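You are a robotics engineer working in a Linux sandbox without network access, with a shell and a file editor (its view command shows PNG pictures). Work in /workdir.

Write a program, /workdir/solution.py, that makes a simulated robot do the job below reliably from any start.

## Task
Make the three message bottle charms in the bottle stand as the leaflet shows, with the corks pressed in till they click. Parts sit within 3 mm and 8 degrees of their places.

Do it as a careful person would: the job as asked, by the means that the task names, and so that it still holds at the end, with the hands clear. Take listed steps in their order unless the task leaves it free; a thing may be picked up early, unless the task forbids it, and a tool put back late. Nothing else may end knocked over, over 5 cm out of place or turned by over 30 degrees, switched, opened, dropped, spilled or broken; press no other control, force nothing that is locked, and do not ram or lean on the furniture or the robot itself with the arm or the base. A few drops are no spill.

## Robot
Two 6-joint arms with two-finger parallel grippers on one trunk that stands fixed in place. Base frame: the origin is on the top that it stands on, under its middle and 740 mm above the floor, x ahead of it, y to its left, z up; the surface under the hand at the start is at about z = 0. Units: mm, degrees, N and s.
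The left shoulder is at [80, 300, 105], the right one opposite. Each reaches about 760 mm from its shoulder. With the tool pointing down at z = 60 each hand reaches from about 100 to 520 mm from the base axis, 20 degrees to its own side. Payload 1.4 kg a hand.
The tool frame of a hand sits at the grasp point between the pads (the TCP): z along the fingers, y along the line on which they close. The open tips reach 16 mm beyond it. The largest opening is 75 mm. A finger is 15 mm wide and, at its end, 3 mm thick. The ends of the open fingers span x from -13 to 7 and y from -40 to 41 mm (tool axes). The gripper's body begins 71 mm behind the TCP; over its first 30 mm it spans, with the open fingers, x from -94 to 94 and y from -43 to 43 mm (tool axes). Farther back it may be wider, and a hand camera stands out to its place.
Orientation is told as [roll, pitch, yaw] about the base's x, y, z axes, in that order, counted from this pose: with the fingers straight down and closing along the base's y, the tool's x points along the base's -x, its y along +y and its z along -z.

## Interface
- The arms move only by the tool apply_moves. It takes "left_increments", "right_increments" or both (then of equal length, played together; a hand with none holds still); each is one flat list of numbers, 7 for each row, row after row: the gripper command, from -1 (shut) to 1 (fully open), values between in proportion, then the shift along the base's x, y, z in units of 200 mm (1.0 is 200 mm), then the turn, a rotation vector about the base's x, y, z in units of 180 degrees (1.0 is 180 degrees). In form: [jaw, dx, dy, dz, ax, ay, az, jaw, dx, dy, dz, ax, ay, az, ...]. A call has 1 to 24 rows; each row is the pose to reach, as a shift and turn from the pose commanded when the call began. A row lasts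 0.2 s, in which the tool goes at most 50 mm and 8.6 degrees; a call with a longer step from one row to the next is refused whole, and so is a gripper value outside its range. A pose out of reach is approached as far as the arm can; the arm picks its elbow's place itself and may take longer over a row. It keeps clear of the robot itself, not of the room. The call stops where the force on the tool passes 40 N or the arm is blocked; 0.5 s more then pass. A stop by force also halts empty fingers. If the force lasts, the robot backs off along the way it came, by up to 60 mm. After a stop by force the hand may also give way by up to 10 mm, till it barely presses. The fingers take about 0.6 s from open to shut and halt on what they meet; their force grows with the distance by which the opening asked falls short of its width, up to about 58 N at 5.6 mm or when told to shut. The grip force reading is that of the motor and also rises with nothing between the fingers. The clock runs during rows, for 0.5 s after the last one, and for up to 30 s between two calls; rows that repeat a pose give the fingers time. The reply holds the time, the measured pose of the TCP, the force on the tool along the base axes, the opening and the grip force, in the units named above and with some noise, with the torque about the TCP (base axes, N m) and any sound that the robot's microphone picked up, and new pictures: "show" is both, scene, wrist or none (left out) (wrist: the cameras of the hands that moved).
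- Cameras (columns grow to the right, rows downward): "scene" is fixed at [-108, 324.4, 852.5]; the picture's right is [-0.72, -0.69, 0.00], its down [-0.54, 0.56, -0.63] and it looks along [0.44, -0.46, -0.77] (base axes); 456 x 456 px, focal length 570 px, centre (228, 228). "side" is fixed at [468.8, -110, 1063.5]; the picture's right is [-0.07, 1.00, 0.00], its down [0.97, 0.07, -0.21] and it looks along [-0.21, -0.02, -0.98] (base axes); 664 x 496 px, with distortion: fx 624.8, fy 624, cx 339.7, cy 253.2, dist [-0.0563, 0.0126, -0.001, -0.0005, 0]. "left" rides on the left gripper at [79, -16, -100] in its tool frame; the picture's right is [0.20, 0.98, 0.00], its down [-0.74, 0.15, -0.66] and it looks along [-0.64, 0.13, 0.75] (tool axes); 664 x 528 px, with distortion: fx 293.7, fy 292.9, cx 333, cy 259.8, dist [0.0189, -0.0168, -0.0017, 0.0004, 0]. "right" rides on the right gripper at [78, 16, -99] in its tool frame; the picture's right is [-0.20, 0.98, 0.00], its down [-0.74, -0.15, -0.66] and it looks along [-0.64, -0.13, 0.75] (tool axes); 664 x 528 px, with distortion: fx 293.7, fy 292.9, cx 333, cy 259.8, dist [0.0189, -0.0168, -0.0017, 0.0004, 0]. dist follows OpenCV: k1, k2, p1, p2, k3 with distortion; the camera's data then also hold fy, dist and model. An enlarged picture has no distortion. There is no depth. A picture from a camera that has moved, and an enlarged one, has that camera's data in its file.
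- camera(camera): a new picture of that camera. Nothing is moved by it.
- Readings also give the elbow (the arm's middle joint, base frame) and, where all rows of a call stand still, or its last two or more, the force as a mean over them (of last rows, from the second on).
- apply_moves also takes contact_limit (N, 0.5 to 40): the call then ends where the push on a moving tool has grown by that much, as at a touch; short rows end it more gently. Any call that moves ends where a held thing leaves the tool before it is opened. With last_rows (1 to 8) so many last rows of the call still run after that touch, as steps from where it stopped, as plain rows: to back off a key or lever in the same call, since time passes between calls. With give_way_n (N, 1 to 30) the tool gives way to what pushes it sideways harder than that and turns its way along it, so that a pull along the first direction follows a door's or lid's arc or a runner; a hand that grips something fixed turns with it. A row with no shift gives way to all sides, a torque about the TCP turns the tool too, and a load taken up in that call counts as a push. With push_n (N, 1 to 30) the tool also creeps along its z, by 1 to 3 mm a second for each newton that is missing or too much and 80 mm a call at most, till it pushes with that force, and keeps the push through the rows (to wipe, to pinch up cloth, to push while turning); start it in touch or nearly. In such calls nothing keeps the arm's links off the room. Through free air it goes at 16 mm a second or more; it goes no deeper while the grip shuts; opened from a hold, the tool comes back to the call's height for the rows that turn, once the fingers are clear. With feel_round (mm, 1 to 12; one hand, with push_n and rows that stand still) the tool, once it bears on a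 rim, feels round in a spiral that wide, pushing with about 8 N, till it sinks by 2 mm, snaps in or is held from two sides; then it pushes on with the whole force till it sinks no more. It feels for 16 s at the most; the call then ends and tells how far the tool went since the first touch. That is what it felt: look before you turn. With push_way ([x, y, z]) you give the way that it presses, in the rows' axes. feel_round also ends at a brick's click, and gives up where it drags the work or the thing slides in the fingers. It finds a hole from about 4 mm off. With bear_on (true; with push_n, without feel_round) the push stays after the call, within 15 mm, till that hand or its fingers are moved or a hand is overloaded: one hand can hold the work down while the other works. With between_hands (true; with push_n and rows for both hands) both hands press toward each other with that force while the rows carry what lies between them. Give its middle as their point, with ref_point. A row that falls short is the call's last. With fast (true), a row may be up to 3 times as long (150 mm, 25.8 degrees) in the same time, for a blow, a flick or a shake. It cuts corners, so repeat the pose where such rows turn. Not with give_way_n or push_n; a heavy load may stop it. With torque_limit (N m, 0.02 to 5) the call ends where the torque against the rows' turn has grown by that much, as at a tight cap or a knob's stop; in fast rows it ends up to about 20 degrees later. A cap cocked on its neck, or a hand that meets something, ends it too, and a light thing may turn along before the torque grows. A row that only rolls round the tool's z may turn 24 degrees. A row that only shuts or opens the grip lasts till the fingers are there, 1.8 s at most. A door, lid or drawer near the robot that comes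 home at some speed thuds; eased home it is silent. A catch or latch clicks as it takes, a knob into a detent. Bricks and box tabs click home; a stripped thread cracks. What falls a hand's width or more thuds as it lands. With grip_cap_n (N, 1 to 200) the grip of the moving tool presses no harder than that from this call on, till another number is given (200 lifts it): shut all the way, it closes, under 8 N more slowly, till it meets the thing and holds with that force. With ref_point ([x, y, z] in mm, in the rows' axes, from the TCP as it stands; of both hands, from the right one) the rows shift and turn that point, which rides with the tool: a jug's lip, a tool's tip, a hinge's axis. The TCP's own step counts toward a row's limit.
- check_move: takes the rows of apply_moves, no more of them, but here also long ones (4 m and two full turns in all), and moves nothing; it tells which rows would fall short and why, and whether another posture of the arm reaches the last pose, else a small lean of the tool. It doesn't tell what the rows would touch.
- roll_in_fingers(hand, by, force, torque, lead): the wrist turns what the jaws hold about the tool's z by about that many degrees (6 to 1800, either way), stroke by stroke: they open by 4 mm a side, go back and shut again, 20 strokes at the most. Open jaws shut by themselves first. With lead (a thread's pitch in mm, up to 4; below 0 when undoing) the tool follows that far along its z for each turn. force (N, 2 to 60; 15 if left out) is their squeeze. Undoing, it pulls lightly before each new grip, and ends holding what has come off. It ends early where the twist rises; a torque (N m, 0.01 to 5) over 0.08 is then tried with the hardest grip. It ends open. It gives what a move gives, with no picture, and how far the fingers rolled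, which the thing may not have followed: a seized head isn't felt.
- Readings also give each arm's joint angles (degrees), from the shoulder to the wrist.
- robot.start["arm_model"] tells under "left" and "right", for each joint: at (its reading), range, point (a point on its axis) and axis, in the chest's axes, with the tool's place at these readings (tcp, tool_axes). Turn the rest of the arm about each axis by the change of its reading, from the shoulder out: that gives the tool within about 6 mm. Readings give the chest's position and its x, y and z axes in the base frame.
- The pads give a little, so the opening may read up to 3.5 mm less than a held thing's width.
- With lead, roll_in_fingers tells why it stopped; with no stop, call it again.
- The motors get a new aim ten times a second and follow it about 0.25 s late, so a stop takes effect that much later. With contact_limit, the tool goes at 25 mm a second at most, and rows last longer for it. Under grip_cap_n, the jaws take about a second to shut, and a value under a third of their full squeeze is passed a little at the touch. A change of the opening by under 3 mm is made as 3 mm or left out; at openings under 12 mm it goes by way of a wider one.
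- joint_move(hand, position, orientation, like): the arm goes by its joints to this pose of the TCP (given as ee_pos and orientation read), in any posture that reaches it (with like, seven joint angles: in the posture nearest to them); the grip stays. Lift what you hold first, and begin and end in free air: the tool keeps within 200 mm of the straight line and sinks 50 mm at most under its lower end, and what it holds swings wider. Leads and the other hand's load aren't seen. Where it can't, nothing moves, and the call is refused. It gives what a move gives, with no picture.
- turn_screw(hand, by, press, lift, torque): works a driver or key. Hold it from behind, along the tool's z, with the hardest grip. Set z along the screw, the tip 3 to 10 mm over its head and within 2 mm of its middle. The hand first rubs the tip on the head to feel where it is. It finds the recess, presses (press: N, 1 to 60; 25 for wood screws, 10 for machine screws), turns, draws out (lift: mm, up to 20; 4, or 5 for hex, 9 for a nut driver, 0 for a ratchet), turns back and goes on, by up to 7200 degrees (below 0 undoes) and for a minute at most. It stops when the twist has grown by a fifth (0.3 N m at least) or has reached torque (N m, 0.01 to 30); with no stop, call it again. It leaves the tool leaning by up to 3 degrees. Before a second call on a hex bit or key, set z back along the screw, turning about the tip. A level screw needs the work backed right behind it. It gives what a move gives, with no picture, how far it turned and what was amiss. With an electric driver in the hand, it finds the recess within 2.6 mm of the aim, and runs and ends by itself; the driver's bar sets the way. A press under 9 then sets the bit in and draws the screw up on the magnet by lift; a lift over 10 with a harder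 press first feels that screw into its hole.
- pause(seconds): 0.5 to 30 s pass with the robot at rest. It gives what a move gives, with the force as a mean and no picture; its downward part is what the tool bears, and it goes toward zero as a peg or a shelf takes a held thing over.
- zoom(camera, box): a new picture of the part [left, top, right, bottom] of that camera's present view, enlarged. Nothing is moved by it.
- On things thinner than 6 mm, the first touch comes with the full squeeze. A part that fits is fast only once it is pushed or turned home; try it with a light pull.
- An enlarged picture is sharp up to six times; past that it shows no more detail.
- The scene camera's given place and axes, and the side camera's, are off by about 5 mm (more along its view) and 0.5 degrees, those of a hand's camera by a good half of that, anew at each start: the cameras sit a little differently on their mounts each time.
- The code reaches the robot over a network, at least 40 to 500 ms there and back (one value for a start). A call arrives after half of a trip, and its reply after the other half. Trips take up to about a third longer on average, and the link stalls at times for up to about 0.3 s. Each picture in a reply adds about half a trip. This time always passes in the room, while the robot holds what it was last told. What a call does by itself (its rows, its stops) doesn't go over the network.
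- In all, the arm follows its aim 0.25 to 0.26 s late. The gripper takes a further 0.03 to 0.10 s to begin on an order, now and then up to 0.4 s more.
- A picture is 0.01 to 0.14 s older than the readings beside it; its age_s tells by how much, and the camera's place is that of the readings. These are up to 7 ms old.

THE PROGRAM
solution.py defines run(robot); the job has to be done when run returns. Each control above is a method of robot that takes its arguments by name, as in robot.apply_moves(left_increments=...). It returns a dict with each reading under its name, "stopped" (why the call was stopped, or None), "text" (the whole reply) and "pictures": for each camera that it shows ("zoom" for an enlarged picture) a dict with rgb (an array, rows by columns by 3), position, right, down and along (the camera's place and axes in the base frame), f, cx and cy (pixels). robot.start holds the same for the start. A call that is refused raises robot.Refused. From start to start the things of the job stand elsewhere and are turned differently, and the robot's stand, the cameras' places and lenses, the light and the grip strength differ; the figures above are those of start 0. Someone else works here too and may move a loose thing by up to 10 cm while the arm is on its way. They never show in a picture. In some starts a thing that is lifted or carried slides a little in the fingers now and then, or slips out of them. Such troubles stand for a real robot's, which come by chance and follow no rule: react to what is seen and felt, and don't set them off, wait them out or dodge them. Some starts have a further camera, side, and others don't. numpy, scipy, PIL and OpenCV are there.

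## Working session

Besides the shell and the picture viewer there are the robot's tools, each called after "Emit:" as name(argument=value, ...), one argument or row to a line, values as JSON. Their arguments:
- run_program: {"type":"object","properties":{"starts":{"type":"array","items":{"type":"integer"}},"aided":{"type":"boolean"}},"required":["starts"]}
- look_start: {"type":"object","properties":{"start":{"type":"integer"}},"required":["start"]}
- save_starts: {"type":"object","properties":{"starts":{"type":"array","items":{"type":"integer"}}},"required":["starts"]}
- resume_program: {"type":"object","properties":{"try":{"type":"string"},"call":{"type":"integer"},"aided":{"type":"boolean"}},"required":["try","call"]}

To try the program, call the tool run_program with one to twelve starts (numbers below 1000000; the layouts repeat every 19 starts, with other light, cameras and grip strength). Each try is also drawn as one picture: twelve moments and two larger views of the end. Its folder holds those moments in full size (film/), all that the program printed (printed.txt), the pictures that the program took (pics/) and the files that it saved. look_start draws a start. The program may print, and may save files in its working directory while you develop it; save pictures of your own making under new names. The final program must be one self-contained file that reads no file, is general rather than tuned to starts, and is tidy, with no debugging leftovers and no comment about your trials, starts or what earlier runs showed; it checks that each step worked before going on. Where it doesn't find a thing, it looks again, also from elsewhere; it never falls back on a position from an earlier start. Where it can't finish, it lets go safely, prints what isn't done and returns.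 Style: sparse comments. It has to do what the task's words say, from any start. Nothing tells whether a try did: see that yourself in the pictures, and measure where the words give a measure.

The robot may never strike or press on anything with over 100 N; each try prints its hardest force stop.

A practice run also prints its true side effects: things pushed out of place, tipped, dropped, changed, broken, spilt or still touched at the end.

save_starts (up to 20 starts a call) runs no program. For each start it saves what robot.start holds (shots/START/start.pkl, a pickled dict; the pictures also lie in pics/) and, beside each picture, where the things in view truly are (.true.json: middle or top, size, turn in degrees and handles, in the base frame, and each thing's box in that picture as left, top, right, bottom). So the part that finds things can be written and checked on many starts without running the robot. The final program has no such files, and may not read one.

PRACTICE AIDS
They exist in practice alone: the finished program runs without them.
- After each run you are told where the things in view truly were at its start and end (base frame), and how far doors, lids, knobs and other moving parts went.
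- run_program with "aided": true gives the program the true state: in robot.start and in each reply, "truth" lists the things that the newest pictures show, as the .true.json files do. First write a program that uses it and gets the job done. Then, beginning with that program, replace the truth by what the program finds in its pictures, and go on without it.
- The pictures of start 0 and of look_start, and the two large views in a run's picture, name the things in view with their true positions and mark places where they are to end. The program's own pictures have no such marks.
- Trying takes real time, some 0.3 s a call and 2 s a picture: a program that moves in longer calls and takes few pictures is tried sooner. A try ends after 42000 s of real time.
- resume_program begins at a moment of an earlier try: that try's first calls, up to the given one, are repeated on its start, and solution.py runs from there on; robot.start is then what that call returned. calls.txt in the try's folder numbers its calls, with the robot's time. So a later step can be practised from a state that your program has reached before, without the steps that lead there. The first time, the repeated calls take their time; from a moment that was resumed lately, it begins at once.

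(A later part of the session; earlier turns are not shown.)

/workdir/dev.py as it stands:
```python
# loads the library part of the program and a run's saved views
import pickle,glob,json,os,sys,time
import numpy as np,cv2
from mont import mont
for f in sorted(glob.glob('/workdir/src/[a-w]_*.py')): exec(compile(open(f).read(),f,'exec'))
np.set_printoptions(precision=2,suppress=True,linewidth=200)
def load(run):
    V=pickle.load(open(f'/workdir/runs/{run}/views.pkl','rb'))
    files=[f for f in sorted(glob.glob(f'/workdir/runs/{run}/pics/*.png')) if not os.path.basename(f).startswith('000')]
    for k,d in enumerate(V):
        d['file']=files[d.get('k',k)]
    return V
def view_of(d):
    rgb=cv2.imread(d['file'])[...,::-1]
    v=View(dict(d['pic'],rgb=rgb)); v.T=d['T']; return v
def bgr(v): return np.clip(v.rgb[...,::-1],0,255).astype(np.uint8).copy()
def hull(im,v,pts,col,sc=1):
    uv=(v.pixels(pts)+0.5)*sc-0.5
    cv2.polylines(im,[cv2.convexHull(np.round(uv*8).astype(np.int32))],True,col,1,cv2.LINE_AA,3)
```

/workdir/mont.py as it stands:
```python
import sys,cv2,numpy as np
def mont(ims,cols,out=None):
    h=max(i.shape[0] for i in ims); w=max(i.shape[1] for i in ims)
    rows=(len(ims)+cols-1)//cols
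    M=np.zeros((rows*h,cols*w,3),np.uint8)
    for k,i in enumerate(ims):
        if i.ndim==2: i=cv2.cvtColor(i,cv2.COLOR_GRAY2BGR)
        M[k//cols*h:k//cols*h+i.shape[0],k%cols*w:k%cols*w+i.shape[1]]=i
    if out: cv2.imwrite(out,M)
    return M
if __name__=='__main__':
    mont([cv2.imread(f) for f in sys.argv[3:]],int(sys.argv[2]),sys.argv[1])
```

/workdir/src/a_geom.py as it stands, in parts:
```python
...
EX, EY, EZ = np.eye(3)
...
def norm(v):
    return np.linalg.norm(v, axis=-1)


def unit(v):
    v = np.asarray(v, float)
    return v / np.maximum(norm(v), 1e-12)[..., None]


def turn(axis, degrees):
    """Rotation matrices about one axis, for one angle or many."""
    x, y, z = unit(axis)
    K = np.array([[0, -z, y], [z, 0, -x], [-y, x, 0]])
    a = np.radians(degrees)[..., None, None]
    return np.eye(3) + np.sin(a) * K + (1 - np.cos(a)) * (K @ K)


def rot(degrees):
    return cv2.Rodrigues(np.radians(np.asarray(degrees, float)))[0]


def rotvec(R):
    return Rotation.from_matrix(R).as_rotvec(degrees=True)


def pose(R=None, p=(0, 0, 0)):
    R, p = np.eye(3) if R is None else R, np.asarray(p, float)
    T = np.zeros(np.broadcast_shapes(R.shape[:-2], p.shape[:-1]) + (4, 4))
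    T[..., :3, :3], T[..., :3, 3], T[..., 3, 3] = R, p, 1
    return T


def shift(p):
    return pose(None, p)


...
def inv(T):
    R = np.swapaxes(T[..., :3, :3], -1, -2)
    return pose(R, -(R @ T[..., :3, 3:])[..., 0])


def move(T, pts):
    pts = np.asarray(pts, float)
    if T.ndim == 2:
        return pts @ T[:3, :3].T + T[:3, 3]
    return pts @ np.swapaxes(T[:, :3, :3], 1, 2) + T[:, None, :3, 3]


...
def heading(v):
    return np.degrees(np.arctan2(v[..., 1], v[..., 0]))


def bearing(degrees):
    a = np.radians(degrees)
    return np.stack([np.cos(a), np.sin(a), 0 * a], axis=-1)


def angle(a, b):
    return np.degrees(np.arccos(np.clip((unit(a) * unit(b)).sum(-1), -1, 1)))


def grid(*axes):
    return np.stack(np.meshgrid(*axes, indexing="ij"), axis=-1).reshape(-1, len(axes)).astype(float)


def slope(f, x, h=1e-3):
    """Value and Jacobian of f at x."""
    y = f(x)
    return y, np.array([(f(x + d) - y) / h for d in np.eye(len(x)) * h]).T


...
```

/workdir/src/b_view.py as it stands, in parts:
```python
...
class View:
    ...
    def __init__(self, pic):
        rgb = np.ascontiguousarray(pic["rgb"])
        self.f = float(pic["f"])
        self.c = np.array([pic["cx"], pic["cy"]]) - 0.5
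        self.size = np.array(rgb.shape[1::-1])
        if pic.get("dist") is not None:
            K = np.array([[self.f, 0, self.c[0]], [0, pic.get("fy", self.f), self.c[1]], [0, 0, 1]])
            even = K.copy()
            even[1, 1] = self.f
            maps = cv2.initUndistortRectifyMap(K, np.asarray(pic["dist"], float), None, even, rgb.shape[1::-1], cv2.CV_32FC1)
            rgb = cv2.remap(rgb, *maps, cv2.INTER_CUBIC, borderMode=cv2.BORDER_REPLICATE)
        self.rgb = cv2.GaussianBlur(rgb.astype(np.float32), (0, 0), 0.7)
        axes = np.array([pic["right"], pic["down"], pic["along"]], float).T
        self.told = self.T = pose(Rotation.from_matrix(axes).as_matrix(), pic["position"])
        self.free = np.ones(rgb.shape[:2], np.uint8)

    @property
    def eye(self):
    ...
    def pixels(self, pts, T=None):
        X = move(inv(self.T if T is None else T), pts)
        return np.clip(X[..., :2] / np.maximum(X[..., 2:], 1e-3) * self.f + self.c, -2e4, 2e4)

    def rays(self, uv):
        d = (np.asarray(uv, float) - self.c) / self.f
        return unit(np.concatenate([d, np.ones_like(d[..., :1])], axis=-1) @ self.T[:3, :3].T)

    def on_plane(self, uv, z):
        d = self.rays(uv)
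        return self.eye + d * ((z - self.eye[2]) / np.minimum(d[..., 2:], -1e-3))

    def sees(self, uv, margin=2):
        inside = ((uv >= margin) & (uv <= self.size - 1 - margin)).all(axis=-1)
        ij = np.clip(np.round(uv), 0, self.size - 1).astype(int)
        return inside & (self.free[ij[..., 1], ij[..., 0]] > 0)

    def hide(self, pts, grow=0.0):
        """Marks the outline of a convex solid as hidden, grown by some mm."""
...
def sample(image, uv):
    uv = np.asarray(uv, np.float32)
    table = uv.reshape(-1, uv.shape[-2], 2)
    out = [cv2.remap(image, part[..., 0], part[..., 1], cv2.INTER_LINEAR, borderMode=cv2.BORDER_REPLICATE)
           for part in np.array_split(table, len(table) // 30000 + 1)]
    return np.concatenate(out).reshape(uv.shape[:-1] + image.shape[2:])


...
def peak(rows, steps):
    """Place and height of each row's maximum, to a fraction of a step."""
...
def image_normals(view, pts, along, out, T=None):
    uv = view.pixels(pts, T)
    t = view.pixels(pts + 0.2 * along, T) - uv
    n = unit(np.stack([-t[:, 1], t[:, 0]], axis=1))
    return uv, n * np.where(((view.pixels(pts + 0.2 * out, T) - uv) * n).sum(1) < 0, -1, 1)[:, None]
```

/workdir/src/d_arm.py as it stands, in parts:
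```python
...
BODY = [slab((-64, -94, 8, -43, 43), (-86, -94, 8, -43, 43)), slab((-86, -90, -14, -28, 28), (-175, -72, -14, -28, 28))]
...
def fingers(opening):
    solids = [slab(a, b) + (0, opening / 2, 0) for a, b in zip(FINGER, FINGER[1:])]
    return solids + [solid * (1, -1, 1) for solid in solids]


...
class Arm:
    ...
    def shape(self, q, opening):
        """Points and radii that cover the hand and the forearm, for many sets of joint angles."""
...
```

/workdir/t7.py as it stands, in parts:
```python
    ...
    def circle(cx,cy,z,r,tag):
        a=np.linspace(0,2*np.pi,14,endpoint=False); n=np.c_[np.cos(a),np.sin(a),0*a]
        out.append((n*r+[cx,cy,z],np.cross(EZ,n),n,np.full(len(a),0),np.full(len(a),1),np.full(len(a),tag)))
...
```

View /workdir/v/a.png

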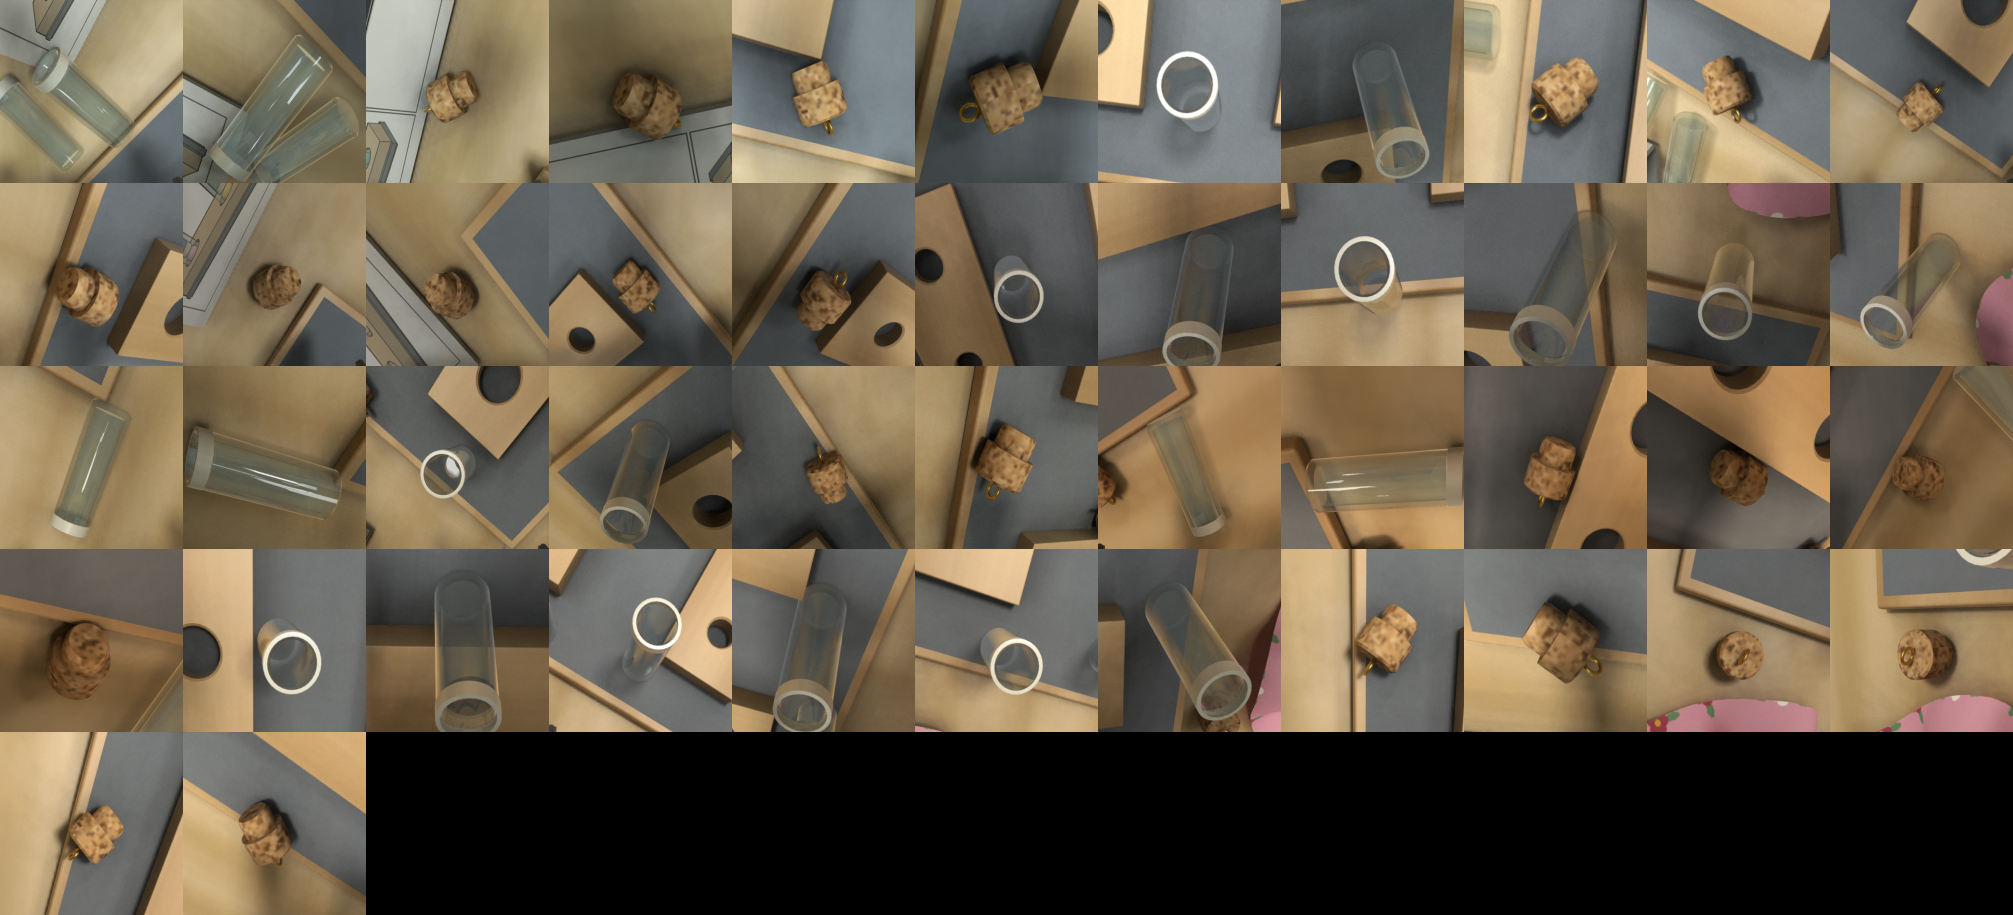

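View /workdir/v/b.png

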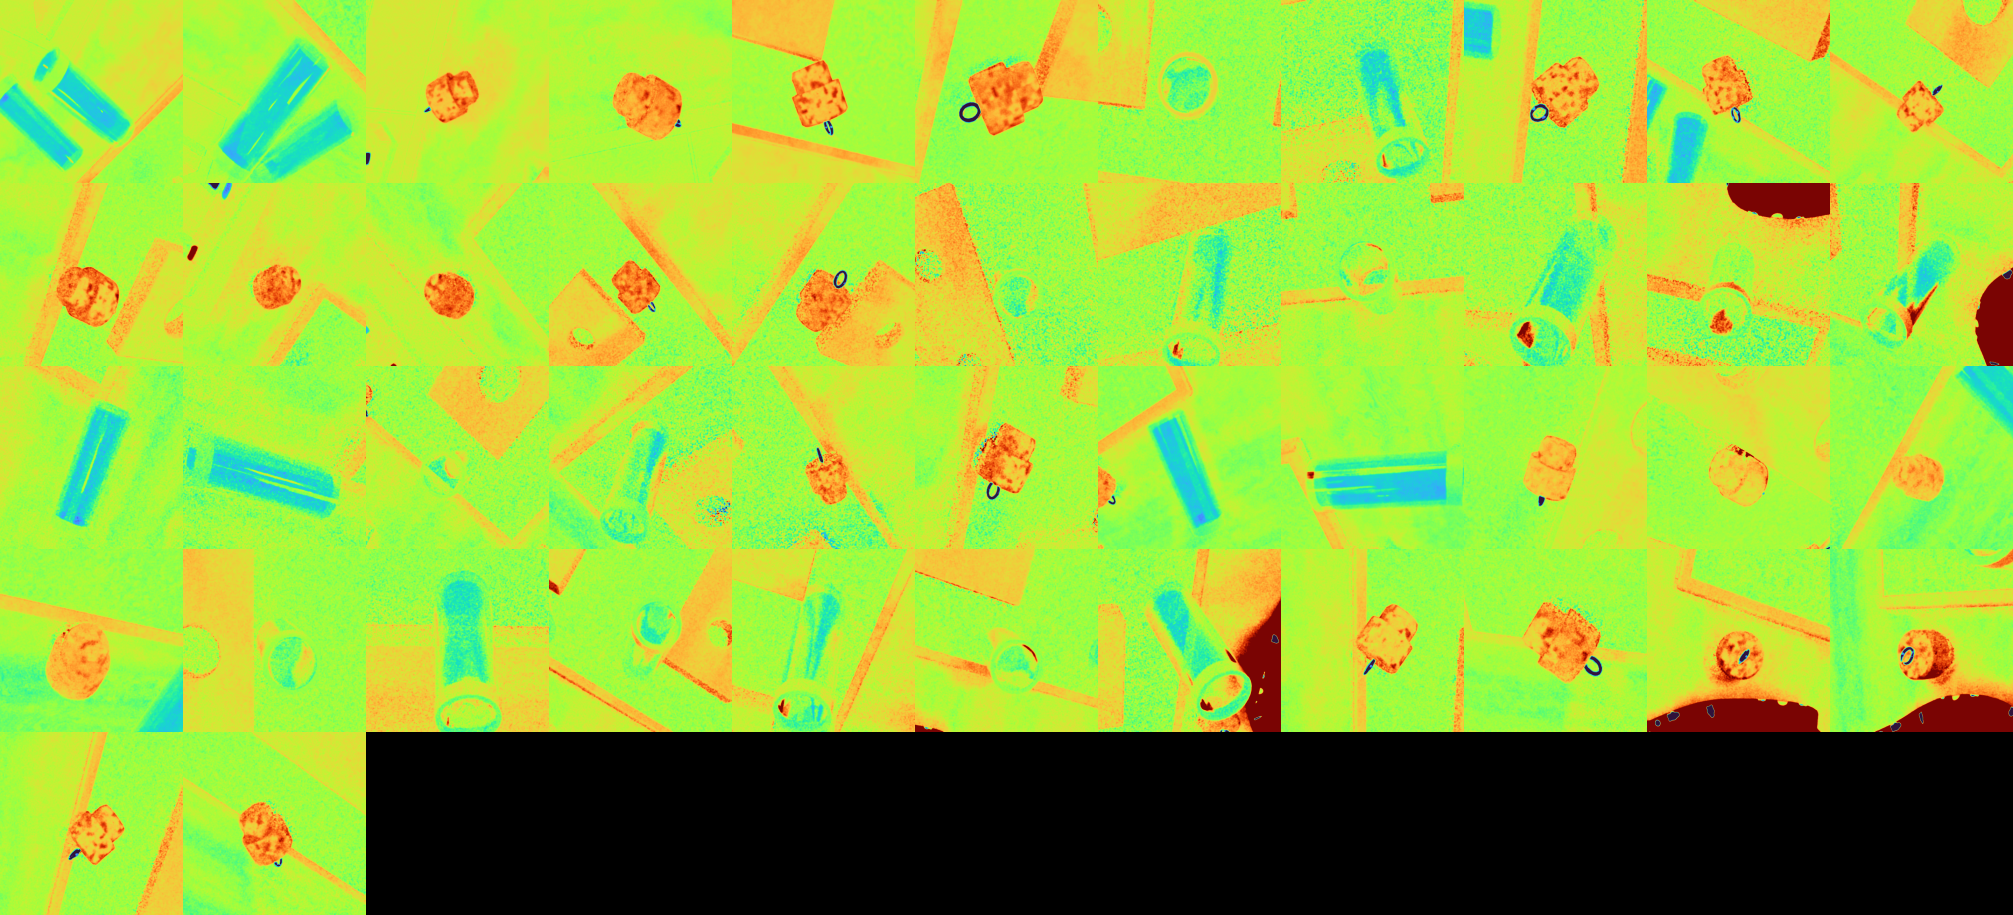

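```bash
cd /workdir && git init -q 2>/dev/null; printf 'runs\nshots\nv\npics\nstart0\n__pycache__\n' > .gitignore; git mv -k src/d_arm.py src/e_arm.py 2>/dev/null; mv src/e_cell.py src/f_cell.py; [ -f src/d_arm.py ] && mv src/d_arm.py src/e_arm.py; cat > src/d_parts.py <<'E'


# ---------------------------------------------------------------- parts

# Colours as (log red/green, log green/blue), with the felt taken as neutral.
CHROMA = {"pink": (0.46, -0.11), "yellow": (0.18, 0.95), "teal": (-0.8, 0.01), "blue": (-0.37, -0.5),
          "green": (-0.52, 0.58), "red": (1.08, 0.12), "purple": (0.4, -0.6)}
PEARLS, SCROLLS = ("pink", "yellow", "teal"), ("blue", "green", "red")
WOOD = np.array([0.175, 0.32])

# Solids of revolution as (from z, to z, radius, radius); z points to the end that belongs on top.
TUBE, BORE, COLLAR, MOUTH = (-28, 25, 9.9, 9.9), (-26, 25, 8, 8), (25, 29, 10, 10), (25, 29, 8.1, 8.1)
HEAD, SHANK, EYELET = (-6, 6, 10, 9.4), (-15, -6, 7, 7.4), (6, 12.5, 3.4, 3.4)
ROLL, BAND = (-15, 15, 6, 6), (-7, 7, 6.1, 6.1)
PEARL_RADIUS, EYELET_Z, EYELET_RADIUS = 6.5, 9.0, 2.7
SOLIDS = {"bottle": [(-29, 29, 10, 10)], "cork": [HEAD, SHANK, EYELET], "scroll": [ROLL], "pearl": [(-6.5, 6.5, 6.5, 6.5)]}

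# Edges to look for: (solid, which of its edges, spacing, weights of the part's own colour, of light, of any contrast).
EDGES = {
    "bottle": [(BORE, "sides", 2.5, 1.2, 0, 0.15), (BORE, "low end", 2.5, 1.2, 0, 0.15),
               (TUBE, "sides", 5.0, 0.4, 0, 0.7), (TUBE, "low end", 3.0, 0.4, 0, 0.7),
               (COLLAR, "sides", 1.5, 0, 0, 1.0), (COLLAR, "near low", 1.5, -0.5, 0, 0.8), (COLLAR, "closed top", 1.5, 0, 0, 1.0),
               (COLLAR, "open top", 1.5, 0, 2.0, 0.3), (MOUTH, "open top", 1.5, 0, -2.0, 0.3)],
    "cork": [(solid, which, 1.2, 1.2, 0, 0.25) for solid in (HEAD, SHANK) for which in ("sides", "low end", "high end")],
    "scroll": [(BAND, which, 1.0, 1.5, 0, 0) for which in ("sides", "near low", "near high")]
              + [(ROLL, which, 1.2, 0, 0, 0.8) for which in ("low end", "high end")],
    "pearl": [(None, "round", 1.0, 1.2, 0, 0.2)],
}


def shades(rgb):
    """Light, colour along the line from felt to wood, and colour across it."""
    r, g, b = np.moveaxis(np.log(np.maximum(rgb, 0) + 4), -1, 0)
    return np.stack([b, g - b, r - g - (g - b) * WOOD[0] / WOOD[1]], axis=-1).astype(np.float32)


def ramp(x, zero, one):
    return np.clip((x - zero) / (one - zero), 0, 1)


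def likeness(shade, name):
    """How much each pixel has of a material's or a colour's look, from 0 to 1."""
    along, across = shade[..., 1], shade[..., 2]
    if name == "cork":
        return ramp(across + 0.12 * np.minimum(along, 0.45), 0.055, 0.11) * ramp(along, 0.1, 0.35) * ramp(across, 0.25, 0.17)
    if name == "bottle":
        return ramp(across, 0.02, -0.07) * ramp(across, -0.2, -0.13) + ramp(across, 0.45, 0.25) * ramp(across, 0.1, 0.17)
    if name == "brass":
        return ramp(across, -0.02, -0.12) * ramp(along, 0.35, 0.55)
    seen = np.stack([across + along * WOOD[0] / WOOD[1], along], axis=-1)
    want = np.array(CHROMA[name])
    share = seen @ want / (want @ want)
    astray = norm(seen - share[..., None] * want) / norm(want)
    return (ramp(share, *((0.42, 0.75) if name == "yellow" else (0.2, 0.65))) * ramp(astray, 0.45, 0.25)
            * ramp(share, 2.0, 1.6) * (ramp(across, -0.08, -0.18) if name == "yellow" else 1))


class Patch(View):
    """The part of a view round a point, looked at squarely and at a set number of pixels per mm."""

    def __init__(self, view, point, half, scale):
        away = norm(point - view.eye)
        n = int(half * scale)
        R = Rotation.align_vectors([point - view.eye], [view.T[:3, 2]])[0].as_matrix() @ view.T[:3, :3]
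        self.T, self.scale, self.f = pose(R, view.eye), scale, away * scale
        self.c, self.size = np.array([n, n], float), np.array([2 * n + 1] * 2)
        self.grain = away / view.f
        H = np.array([[view.f, 0, view.c[0]], [0, view.f, view.c[1]], [0, 0, 1]]) @ view.T[:3, :3].T @ R
        H = H @ np.array([[1, 0, -n], [0, 1, -n], [0, 0, self.f]])
        shrink = 0.4 / (self.grain * scale)
        rgb = cv2.GaussianBlur(view.rgb, (0, 0), shrink) if shrink > 0.6 else view.rgb
        flags = dict(dsize=tuple(self.size.tolist()), flags=cv2.INTER_LINEAR | cv2.WARP_INVERSE_MAP)
        self.rgb = cv2.warpPerspective(rgb, H, borderMode=cv2.BORDER_REPLICATE, **flags)
        self.free = cv2.warpPerspective(view.free, H, **flags)
        self.gains = view.gains

    def shade(self, blur):
        rgb = cv2.GaussianBlur(self.rgb, (0, 0), blur * self.scale)
        shade = shades(rgb * self.gains)
        shade[..., 2] *= ramp(rgb.max(-1), 253, 243)
        return shade

    def layers(self, name, blur):
        shade = self.shade(blur)
        return np.dstack([shade, likeness(shade, name)]).astype(np.float32)


def pierces(solid, eye, pts, grow=0.0):
    """Whether the rays from the eye through the points meet a solid, all in the solid's frame."""
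    z0, z1, r0, r1 = solid
    d = pts - eye
    a, b = (d[:, :2] ** 2).sum(1) + 1e-9, d[:, :2] @ eye[:2]
    room = b ** 2 - a * (eye[:2] @ eye[:2] - (max(r0, r1) + grow) ** 2)
    root = np.sqrt(np.maximum(room, 0))
    ends = np.sort((np.array([[z0 - grow], [z1 + grow]]) - eye[2]) / np.where(d[:, 2] == 0, 1e-9, d[:, 2]), axis=0)
    return (room > 0) & (np.maximum((-b - root) / a, ends[0]) < np.minimum((-b + root) / a, ends[1]))


def solid_edge(solid, which, spacing, eye):
    """Points on one edge of a solid as the eye sees it, with their directions and outward normals."""
    if which == "round":
        e = unit(eye)
        a = unit(np.cross(e, (0.3, 0.5, 0.8)))
        out = bearing(np.arange(0, 360, 9.0)) @ np.array([a, np.cross(e, a), e])
        return PEARL_RADIUS * (out + e * PEARL_RADIUS / norm(eye)), np.cross(e, out), out
    z0, z1, r0, r1 = solid
    toward, taper = heading(eye), (r0 - r1) / (z1 - z0)
    half = math.degrees(math.acos(np.clip((r0 - taper * (eye[2] - z0)) / max(norm(eye[:2]), 1e-6), -1, 1)))
    if which == "sides":
        slant = norm(unit(eye)[:2])
        n = int((z1 - z0) * slant / spacing) * (0 < half < 180)
        t = np.tile((np.arange(n) + 0.5) / max(n, 1), 2)[:, None]
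        out = bearing(np.repeat([toward - half, toward + half], n))
        return out * (r0 + t * (r1 - r0)) + EZ * (z0 + t * (z1 - z0)), EZ - taper * out, out
    high = "low" not in which
    z, r, up = (z1, r1, EZ) if high else (z0, r0, -EZ)
    facing = unit(eye - EZ * z) @ up
    if which == "open top":
        start, span = 0, 360 * (facing > 0.2)
    elif which == "closed top" and facing > 0.2:
        start, span = 0, 0
    elif "near" in which or facing < 0:
        start, span = toward - half, 2 * half
    else:
        start, span = toward + half, 360 - 2 * half
    n = int(math.radians(span) * r / spacing)
    out = bearing(start + span * (np.arange(n) + 0.5) / max(n, 1))
    return out * r + EZ * z, np.cross(EZ, out), out if which == "open top" else up + out * ("near" not in which)


def part_edges(kind, eye):
    """All edges of a kind of part: points, directions, outward normals and weights."""
    rows = []
    for solid, which, spacing, *weights in EDGES[kind]:
        pts, along, out = solid_edge(solid, which, spacing, eye)
        covers = {"cork": [SHANK if solid is HEAD else HEAD], "bottle": [COLLAR] * (solid in (BORE, TUBE))}.get(kind, [])
        keep = np.ones(len(pts), bool)
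        for cover in covers:
            keep &= ~pierces(cover, eye, pts, 0.3)
        rows.append(np.hstack([pts, along, np.broadcast_to(out, pts.shape), np.broadcast_to(weights, pts.shape)])[keep])
    return np.split(np.vstack(rows), 4, axis=1)


def edge_strength(layers, uv, n, weights, width):
    """How well the picture steps as expected at uv, which may have a further axis of places to try."""
    step = sample(layers, uv - n[:, None] * width) - sample(layers, uv + n[:, None] * width)
    contrast = np.sqrt((step[..., 0] / 0.3) ** 2 + (step[..., 1] / 0.13) ** 2 + (step[..., 2] / 0.12) ** 2)
    own, light, any_ = weights.T[..., None]
    return own * step[..., 3] + light * step[..., 0] + any_ * 1.5 * np.tanh(contrast / 1.5)


def along_axis(axis, like=np.eye(3)):
    """The frame like a given one whose z is the axis."""
    return Rotation.align_vectors([axis], [like[:, 2]])[0].as_matrix() @ like


def spread(mm, degrees):
    return np.diag(np.square(np.r_[np.broadcast_to(mm, 3), np.broadcast_to(degrees, 3)]).astype(float))


def shifted(T, six):
    return pose(rot(six[3:]) @ T[:3, :3], T[:3, 3] + six[:3])


class Part:
    """A loose part with its pose T, and that pose's covariance P."""

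    def __init__(self, kind, colour, T, P=None):
        self.kind, self.colour, self.T = kind, colour, T
        self.P = spread(2, 5) if P is None else P
        self.score, self.home = 0.0, None

    def __str__(self):
        return f"{self.colour} {self.kind}" if self.colour else self.kind

    @property
    def place(self):
        return self.T[:3, 3]

    @property
    def axis(self):
        return self.T[:3, 2]

    @property
    def radius(self):
        return SOLIDS[self.kind][0][2]

    @property
    def reach(self):
        return max(math.hypot(max(-z0, z1), r) for z0, z1, r, _ in SOLIDS[self.kind])

    def points(self, step=30):
        """Points on the surface, in the part's own frame."""
        ring = bearing(np.arange(0, 360, step))
        if self.kind == "pearl":
            return PEARL_RADIUS * np.vstack([ring * math.cos(a) + EZ * math.sin(a) for a in np.linspace(-1.5, 1.5, 7)])
        return np.vstack([ring * (r0 + t * (r1 - r0)) + EZ * (z0 + t * (z1 - z0)) for z0, z1, r0, r1 in SOLIDS[self.kind]
                          for t in np.linspace(0, 1, int((z1 - z0) / 10) + 2)])

    def depth(self, axis):
        """How far the part reaches below its middle with its axis so."""
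        if self.kind == "pearl":
            return PEARL_RADIUS
        return max(r * norm(axis[:2]) - z * axis[2] for z0, z1, r0, r1 in SOLIDS[self.kind] for z, r in ((z0, r0), (z1, r1)))

    def distance(self, pts):
        own = move(inv(self.T), pts)
        if self.kind == "pearl":
            return norm(own) - PEARL_RADIUS
        d = np.array([[norm(own[..., :2]) - max(r0, r1), np.maximum(z0 - own[..., 2], own[..., 2] - z1)]
                      for z0, z1, r0, r1 in SOLIDS[self.kind]])
        return (np.hypot(*np.maximum(d, 0).swapaxes(0, 1)) + np.minimum(d.max(1), 0)).min(0)

    def outline(self, view, T):
        own, along, out, weights = part_edges(self.kind, move(inv(T), view.eye))
        return (own, *image_normals(view, move(T, own), along @ T[:3, :3].T, out @ T[:3, :3].T), weights)

    def search(self, view, poses, reach, count=1):
        """Slides the part's edges over a view, in each of some poses; gives the best as (score, pose)."""
        middle = np.mean([T[:3, 3] for T in poses], axis=0)
        patch = Patch(view, middle, self.reach + reach + max(norm(T[:3, 3] - middle) for T in poses) + 8, 2.5)
        layers, found = patch.layers(self.colour or self.kind, 0.6), []
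        offsets = grid(*[np.arange(-int(reach), int(reach) + 0.5)] * 2)
        offsets = offsets[norm(offsets) <= reach + 0.5]
        for T in poses:
            _, uv, n, weights = self.outline(patch, T)
            keep = slice(None, None, len(uv) // 70 + 1)
            places = uv[keep, None] + offsets * patch.scale
            seen = patch.sees(places)
            score = (np.tanh(edge_strength(layers, places, n[keep], weights[keep], patch.scale)) * seen).sum(0)
            score = score / (0.7 * seen.sum(0) + 0.3 * len(seen))
            offset = offsets[score.argmax()] * patch.scale / patch.f * norm(T[:3, 3] - view.eye)
            found.append((score.max(), shift(patch.T[:3, :2] @ offset) @ T))
        kept = []
        for score, T in sorted(found, key=lambda item: -item[0]):
            if len(kept) < count and all(angle(T[:3, 2], K[:3, 2]) > 35 or norm(T[:3, 3] - K[:3, 3]) > 8 for _, K in kept):
                kept.append((score, T))
        return kept

    def fit(self, view, prior, P, start=None):
        """Fits the edges closely; gives the share that matched, the pose and its covariance."""
        start = prior if start is None else start
        patch = Patch(view, start[:3, 3], self.reach + 9, 7.0)
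        x = np.r_[start[:3, 3] - prior[:3, 3], rotvec(start[:3, :3] @ prior[:3, :3].T), 0.0]
        information = np.linalg.inv(np.block([[P, np.zeros((6, 1))], [np.zeros((1, 6)), 0.06 ** 2]]))
        finest, share, H = max(0.28, 1.3 * patch.grain), 0.0, information
        for reach, width in ((1.8, max(0.6, finest)), (1.0, max(0.45, finest)), (0.6, finest)):
            layers = patch.layers(self.colour or self.kind, 0.55 * width)
            steps = np.linspace(-1, 1, 15) * (reach + width / 2)
            for _ in range(3):
                T = shifted(prior, x[:6])
                own, uv, n, weights = self.outline(patch, T)
                line = uv[:, None] + n[:, None] * steps[:, None] * patch.scale
                seen = patch.sees(line).all(1)
                if seen.sum() < 12:
                    return 0.0, prior, P
                strength = sum(edge_strength(layers, line + d * n[:, None, ::-1] * (1, -1), n, weights, width * patch.scale)
                               for d in (-2.5, 0, 2.5)) / 3
                r, height = peak(strength * (1 - 0.3 * (steps / steps[-1]) ** 2), steps)
                r, trust = r - x[6], ramp(height, 0.15, 0.6) * seen
                J = slope(lambda d: (patch.pixels(move(shifted(T, d), own)) * n).sum(1) / patch.scale, np.zeros(6))[1]
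                J = np.column_stack([J, np.ones(len(J))])
                w = trust / (1 + (r / (0.3 * reach)) ** 2) / (0.2 + patch.grain) ** 2
                H = J.T @ (J * w[:, None]) + information
                x = x + np.linalg.solve(H, J.T @ (w * r) - information @ x)
                share = (trust * (np.abs(r) < 0.2 + 0.6 * patch.grain)).sum() / (0.8 * seen.sum() + 0.2 * len(seen))
        return share, shifted(prior, x[:6]), np.linalg.inv(H)[:6, :6]

    def colouring(self, view, T):
        """How much of the part's face has its colour, and how mottled it is."""
        patch = Patch(view, T[:3, 3], self.reach + 4, 3.0)
        uv = grid(*[np.arange(patch.size[0])] * 2)
        eye, pts = move(inv(T), view.eye), move(inv(T), view.eye + 100 * patch.rays(uv))
        if self.kind == "pearl":
            inside = norm(np.cross(unit(pts - eye), eye)) < PEARL_RADIUS - 1
        elif self.kind == "scroll":
            inside = pierces(BAND, eye, pts, -1) & ~pierces((7, 15, 6, 6) if eye[2] > 0 else (-15, -7, 6, 6), eye, pts, 0.5)
        elif self.kind == "cork":
            inside = pierces(HEAD, eye, pts, -2) | pierces(SHANK, eye, pts, -2)
        else:
            inside = pierces(BORE, eye, pts, -1) & ~pierces(COLLAR, eye, pts, 0.5)
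        uv = uv[inside & patch.sees(uv)]
        if len(uv) < 40:
            return 0.0, 0.0
        mottle = np.abs(patch.shade(0.4)[..., 0] - patch.shade(1.2)[..., 0])
        return sample(patch.layers(self.colour or self.kind, 0.5), uv)[:, 3].mean(), np.median(sample(mottle, uv))

    def eyelet(self, view):
        """A cork's pose with x in the plane of its eyelet, and how clearly that shows."""
        patch = Patch(view, move(self.T, EZ * EYELET_Z), 9, 8.0)
        brass = patch.layers("brass", 0.15)[..., 3]
        around = np.radians(np.arange(-50, 231, 10))[:, None]
        yaws, offsets = np.arange(0, 180, 1.5), grid(*[np.arange(-7, 7.1)] * 2)
        scores = []
        for yaw in yaws:
            loop = move(self.T, EZ * EYELET_Z + EYELET_RADIUS * (np.cos(around) * bearing(yaw) + np.sin(around) * EZ))
            uv = patch.pixels(loop)
            disc = np.zeros(patch.size, np.float32)
            cv2.polylines(disc, [np.round(uv * 16).astype(np.int32)], False, 1.0, 11, cv2.LINE_8, 4)
            match = cv2.matchTemplate(brass, disc[7:-7, 7:-7], cv2.TM_CCORR)
            scores.append(2 * match.max() / (disc.sum() + brass.sum()))
        scores = np.array(scores)
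        weight = np.maximum(scores - (0.9 * scores.max() + 0.1 * scores.min()), 0)
        yaw = heading(weight @ bearing(2 * yaws)) / 2
        return self.T @ pose(turn(EZ, yaw)), scores.max()
E
python3 - <<'E'
s=open('/workdir/src/b_view.py').read()
s=s.replace("        self.free = np.ones(rgb.shape[:2], np.uint8)\n","        self.free = np.ones(rgb.shape[:2], np.uint8)\n        self.gains = np.ones(3, np.float32)\n")
open('/workdir/src/b_view.py','w').write(s)
s=open('/workdir/dev.py').read()
s=s.replace("v.T=d['T']; return v","v.T=d['T']; v.gains=np.float32(d.get('gains',(1,1,1)))\n    for s in fingers(d['opening'])+BODY: v.hide(move(v.T@inv(d['lens']),s),1)\n    return v")
s=s.replace("    return V\n","""    if 'gains' not in V[0]:
        for hand in ('left','right'):
            g=tint(V,hand)
            for d in V:
                if d['hand']==hand: d['gains']=g
    return V
def tint(V,hand):
    out=[]
    for d in V:
        if d['hand']==hand and d['tag']=='wide' and len(out)<1000:
            v=view_of(d)
            for n,P in d['places'].items():
                if n!='stand':
                    uv=v.pixels(move(P,grid(np.arange(-100,100,10),[-110,-90,0,10,110],[8]))); c=sample(v.rgb,uv)[v.sees(uv)]
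                    out+=list(c[:,1:2]/c)
    return np.median(out,0)
def draw(v,part,T,size=200,half=None):
    half=half or part.reach+6
    p=Patch(v,T[:3,3],half,size/2/half); im=bgr(p); im=np.clip(im*(130/max(np.median(im),40)),0,255).astype(np.uint8)
    own,uv,n,w=part.outline(p,T)
    for a in uv: cv2.circle(im,tuple(np.round(a*8).astype(int).tolist()),5,(0,0,255),-1,cv2.LINE_AA,3)
    return im[:size,:size].copy()
def label(im,*lines):
    for k,l in enumerate(lines): cv2.putText(im,l,(2,12+13*k),0,.42,(0,0,0),3); cv2.putText(im,l,(2,12+13*k),0,.42,(255,255,255),1)
    return im
""")
open('/workdir/dev.py','w').write(s)
E
cat > t13.py <<'E'
from dev import *
def kind_of(t):
    n=t['name'].split(); k={'bottle':'bottle','stopper':'cork'}.get(n[-1],n[-1]); return k,(n[0] if k in('pearl','scroll') else None)
def axes(kind):
    if kind=='pearl': return [EZ]
    out=[EZ,-EZ]
    for el,st in((0,10 if kind!='bottle' else 6),(25,20),(-25,20),(55,30),(-55,30)):
        out+=[bearing(y)*math.cos(math.radians(el))+EZ*math.sin(math.radians(el)) for y in np.arange(0,360,st)]
    return out
if __name__=='__main__':
  ims=[]
  for run in sys.argv[3:]:
    for d in load(run):
        if d['tag']==sys.argv[1]:
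            k,c=kind_of(d['thing'])
            if k not in sys.argv[2] or c=='black': continue
            v=view_of(d); p=move(d['G'],d['thing']['centre']); part=Part(k,c,shift(p)); t=time.time()
            best=[]
            for s,T in part.search(v,[pose(along_axis(a),p) for a in axes(k)],6,4):
                sh,T2,P=part.fit(v,T,spread(2,6)); best.append((sh+s,s,sh,T2))
            _,s,sh,T=max(best,key=lambda b:b[0]); col=part.colouring(v,T)
            ims.append(label(draw(v,part,T,196),f"{s:.2f} {sh:.2f} c{col[0]:.2f} m{col[1]:.3f}",f"t{angle(T[:3,2],EZ):.0f}/{d['thing']['tilt']} z{T[2,3]:.1f}/{p[2]:.0f}"))
  print(time.time()-t)
  mont(ims,10,'v/a.png')
E
python3 t13.py close cork 009_start29 009_start30 009_start37 009_start26 009_start33 009_start34 008_start13
```

```text
0.30494189262390137
```

View /workdir/v/a.png

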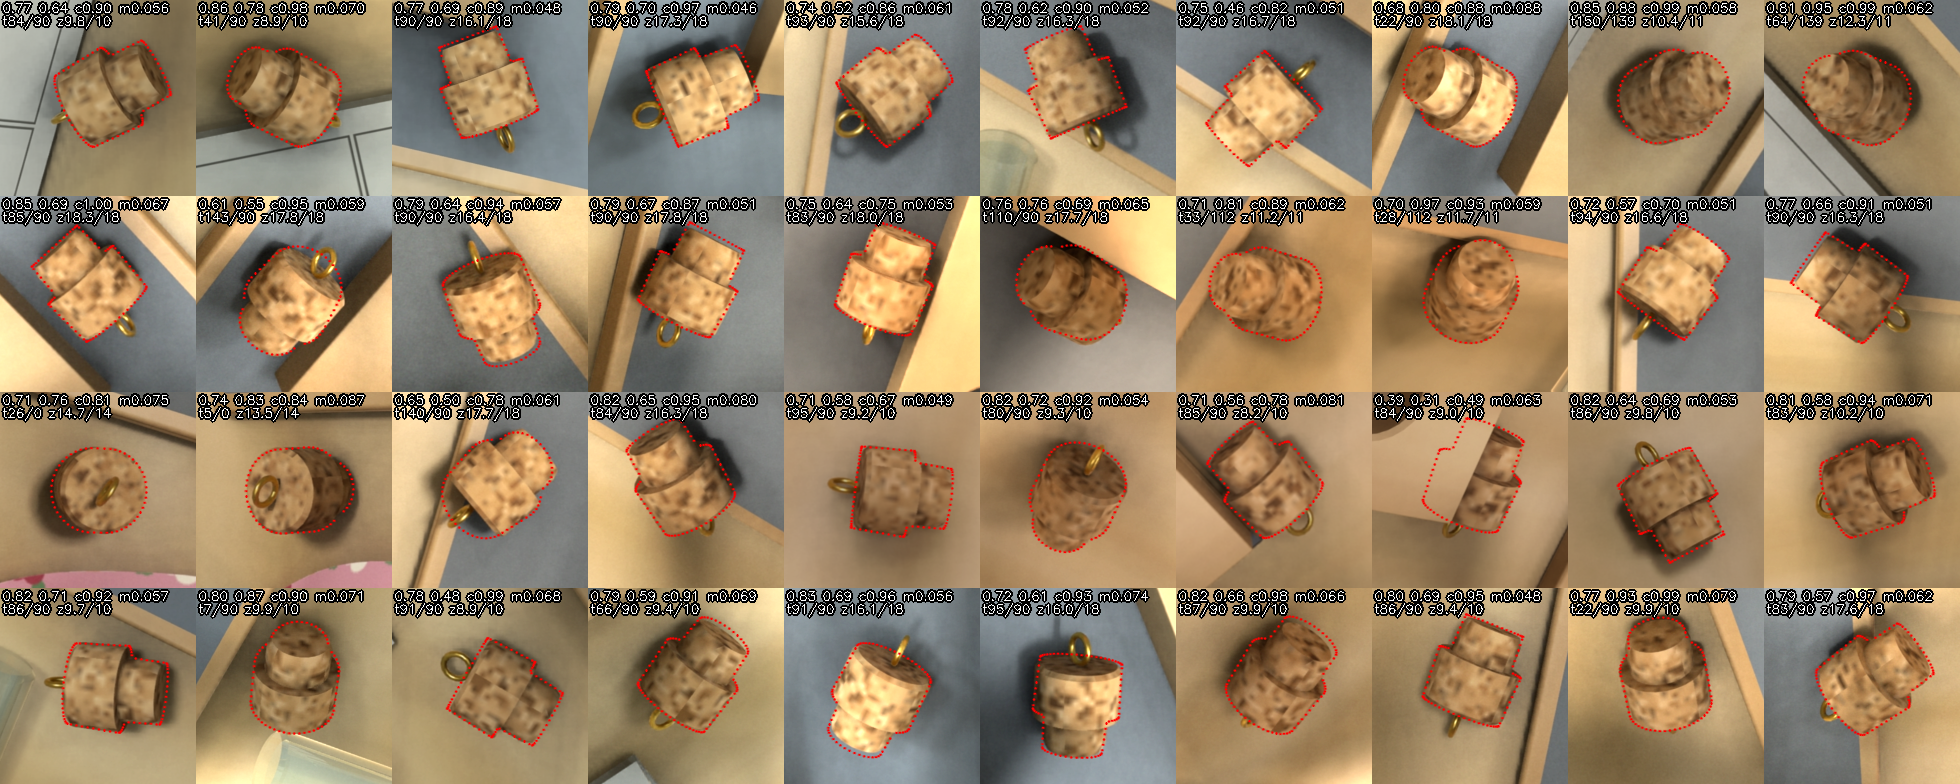

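```bash
cd /workdir && cat > t14.py <<'E'
from t13 import *
runs='009_start29 009_start30 009_start37 009_start26 009_start33 009_start34 008_start13'.split()
acc={}
for run in runs:
    for d in load(run):
        if d['tag']=='close':
            k,c=kind_of(d['thing']); t=d['thing']
            if t['tilt'] not in(89,90): continue
            v=view_of(d); p=move(d['G'],t['centre']); p[2]=(8.45 if p[2]>14 else 0)+(6 if k=='scroll' else 10); part=Part(k,c,shift(p))
            best=[]
            for s,T in part.search(v,[pose(along_axis(bearing(a)),p) for a in range(0,360,6)],5,2):
                T[:3,3]=v.on_plane(v.pixels(T[:3,3][None]),p[2])[0]
                sh,T2,P=part.fit(v,T,spread((2,2,.05),(.1,.1,6))); best.append((sh+s,s,sh,T2))
            _,s,sh,T=max(best,key=lambda b:b[0])
            e=move(inv(T),v.eye)
            if abs(angle(e,EZ)-90)<(13 if k=='cork' else 20) and s>.5:
                side=unit(np.cross(EZ,e)); sc=20 if k!='bottle' else 14; H=18 if k!='bottle' else 34
                Z,X=np.meshgrid(np.arange(-H,H,1/sc),np.arange(-14,14,1/sc))
                im=sample(v.rgb,v.pixels(move(T,X[...,None]*side+Z[...,None]*EZ)))*v.gains
                if k=='cork': im=np.dstack([likeness(shades(im),'cork')*255,likeness(shades(im),'cork')*255+0,likeness(shades(im),'brass')*255])
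                else: im=im*130/np.median(im)
                acc.setdefault(k,[]).append(im); print(k,angle(e,EZ),s,sh)
ims=[]
for k,a in acc.items():
  for im in ([np.mean(a,0)] if k=='cork' else a[:2]):
    im=np.clip(im[...,::-1],0,255).astype(np.uint8).copy(); sc=20 if k!='bottle' else 14; H=18 if k!='bottle' else 34
    for z in range(-30,31,5): cv2.line(im,((z+H)*sc,0),((z+H)*sc,999),(0,0,255),1); cv2.putText(im,str(z),((z+H)*sc,12),0,.4,(0,0,255))
    for z in (-10,-8,-6,0,6,8,10): cv2.line(im,(0,(z+14)*sc),(1999,(z+14)*sc),(0,0,255),1)
    ims.append(im)
mont(ims,2,'v/a.png')
E
python3 t14.py
```

```text
cork 94.38834528071246 0.7993042026488792 0.6785714285714286
cork 86.52971977068026 0.8051985792926291 0.6849318972382171
cork 79.47320712287211 0.7430394740029584 0.617942104004072
cork 85.792638562503 0.812445992603726 0.6626995762791908
cork 87.0889274219446 0.7671561449659375 0.6969811186152184
cork 99.57005005177118 0.8242023340760721 0.6789096551198609
cork 95.29241903354317 0.7541332382165974 0.6626506024096386
cork 81.11317865526006 0.7465122930589679 0.5886211856312293
cork 96.10211644731329 0.7643085566924059 0.6525287886110107
cork 88.45040331174171 0.7312398537461918 0.5996420068887437
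cork 80.64724225497173 0.725617725226112 0.6664695442117081
bottle 92.540743384373 0.5243762684330084 0.22030443089103094
cork 98.3401284124737 0.8142166518459161 0.6506024096385542
scroll 107.29392896893566 0.7209800854599362 0.8846324948409631
scroll 70.4483359758399 0.6474589823894679 0.8470122346174533
cork 88.872038707857 0.7972903253614635 0.7073170731707316
bottle 88.63572308812589 0.5215115265652751 0.46941539748009886
bottle 99.04083617470248 0.5449333831900199 0.43221756812603057
cork 100.17939029004698 0.820094594630578 0.7228915662650602
```

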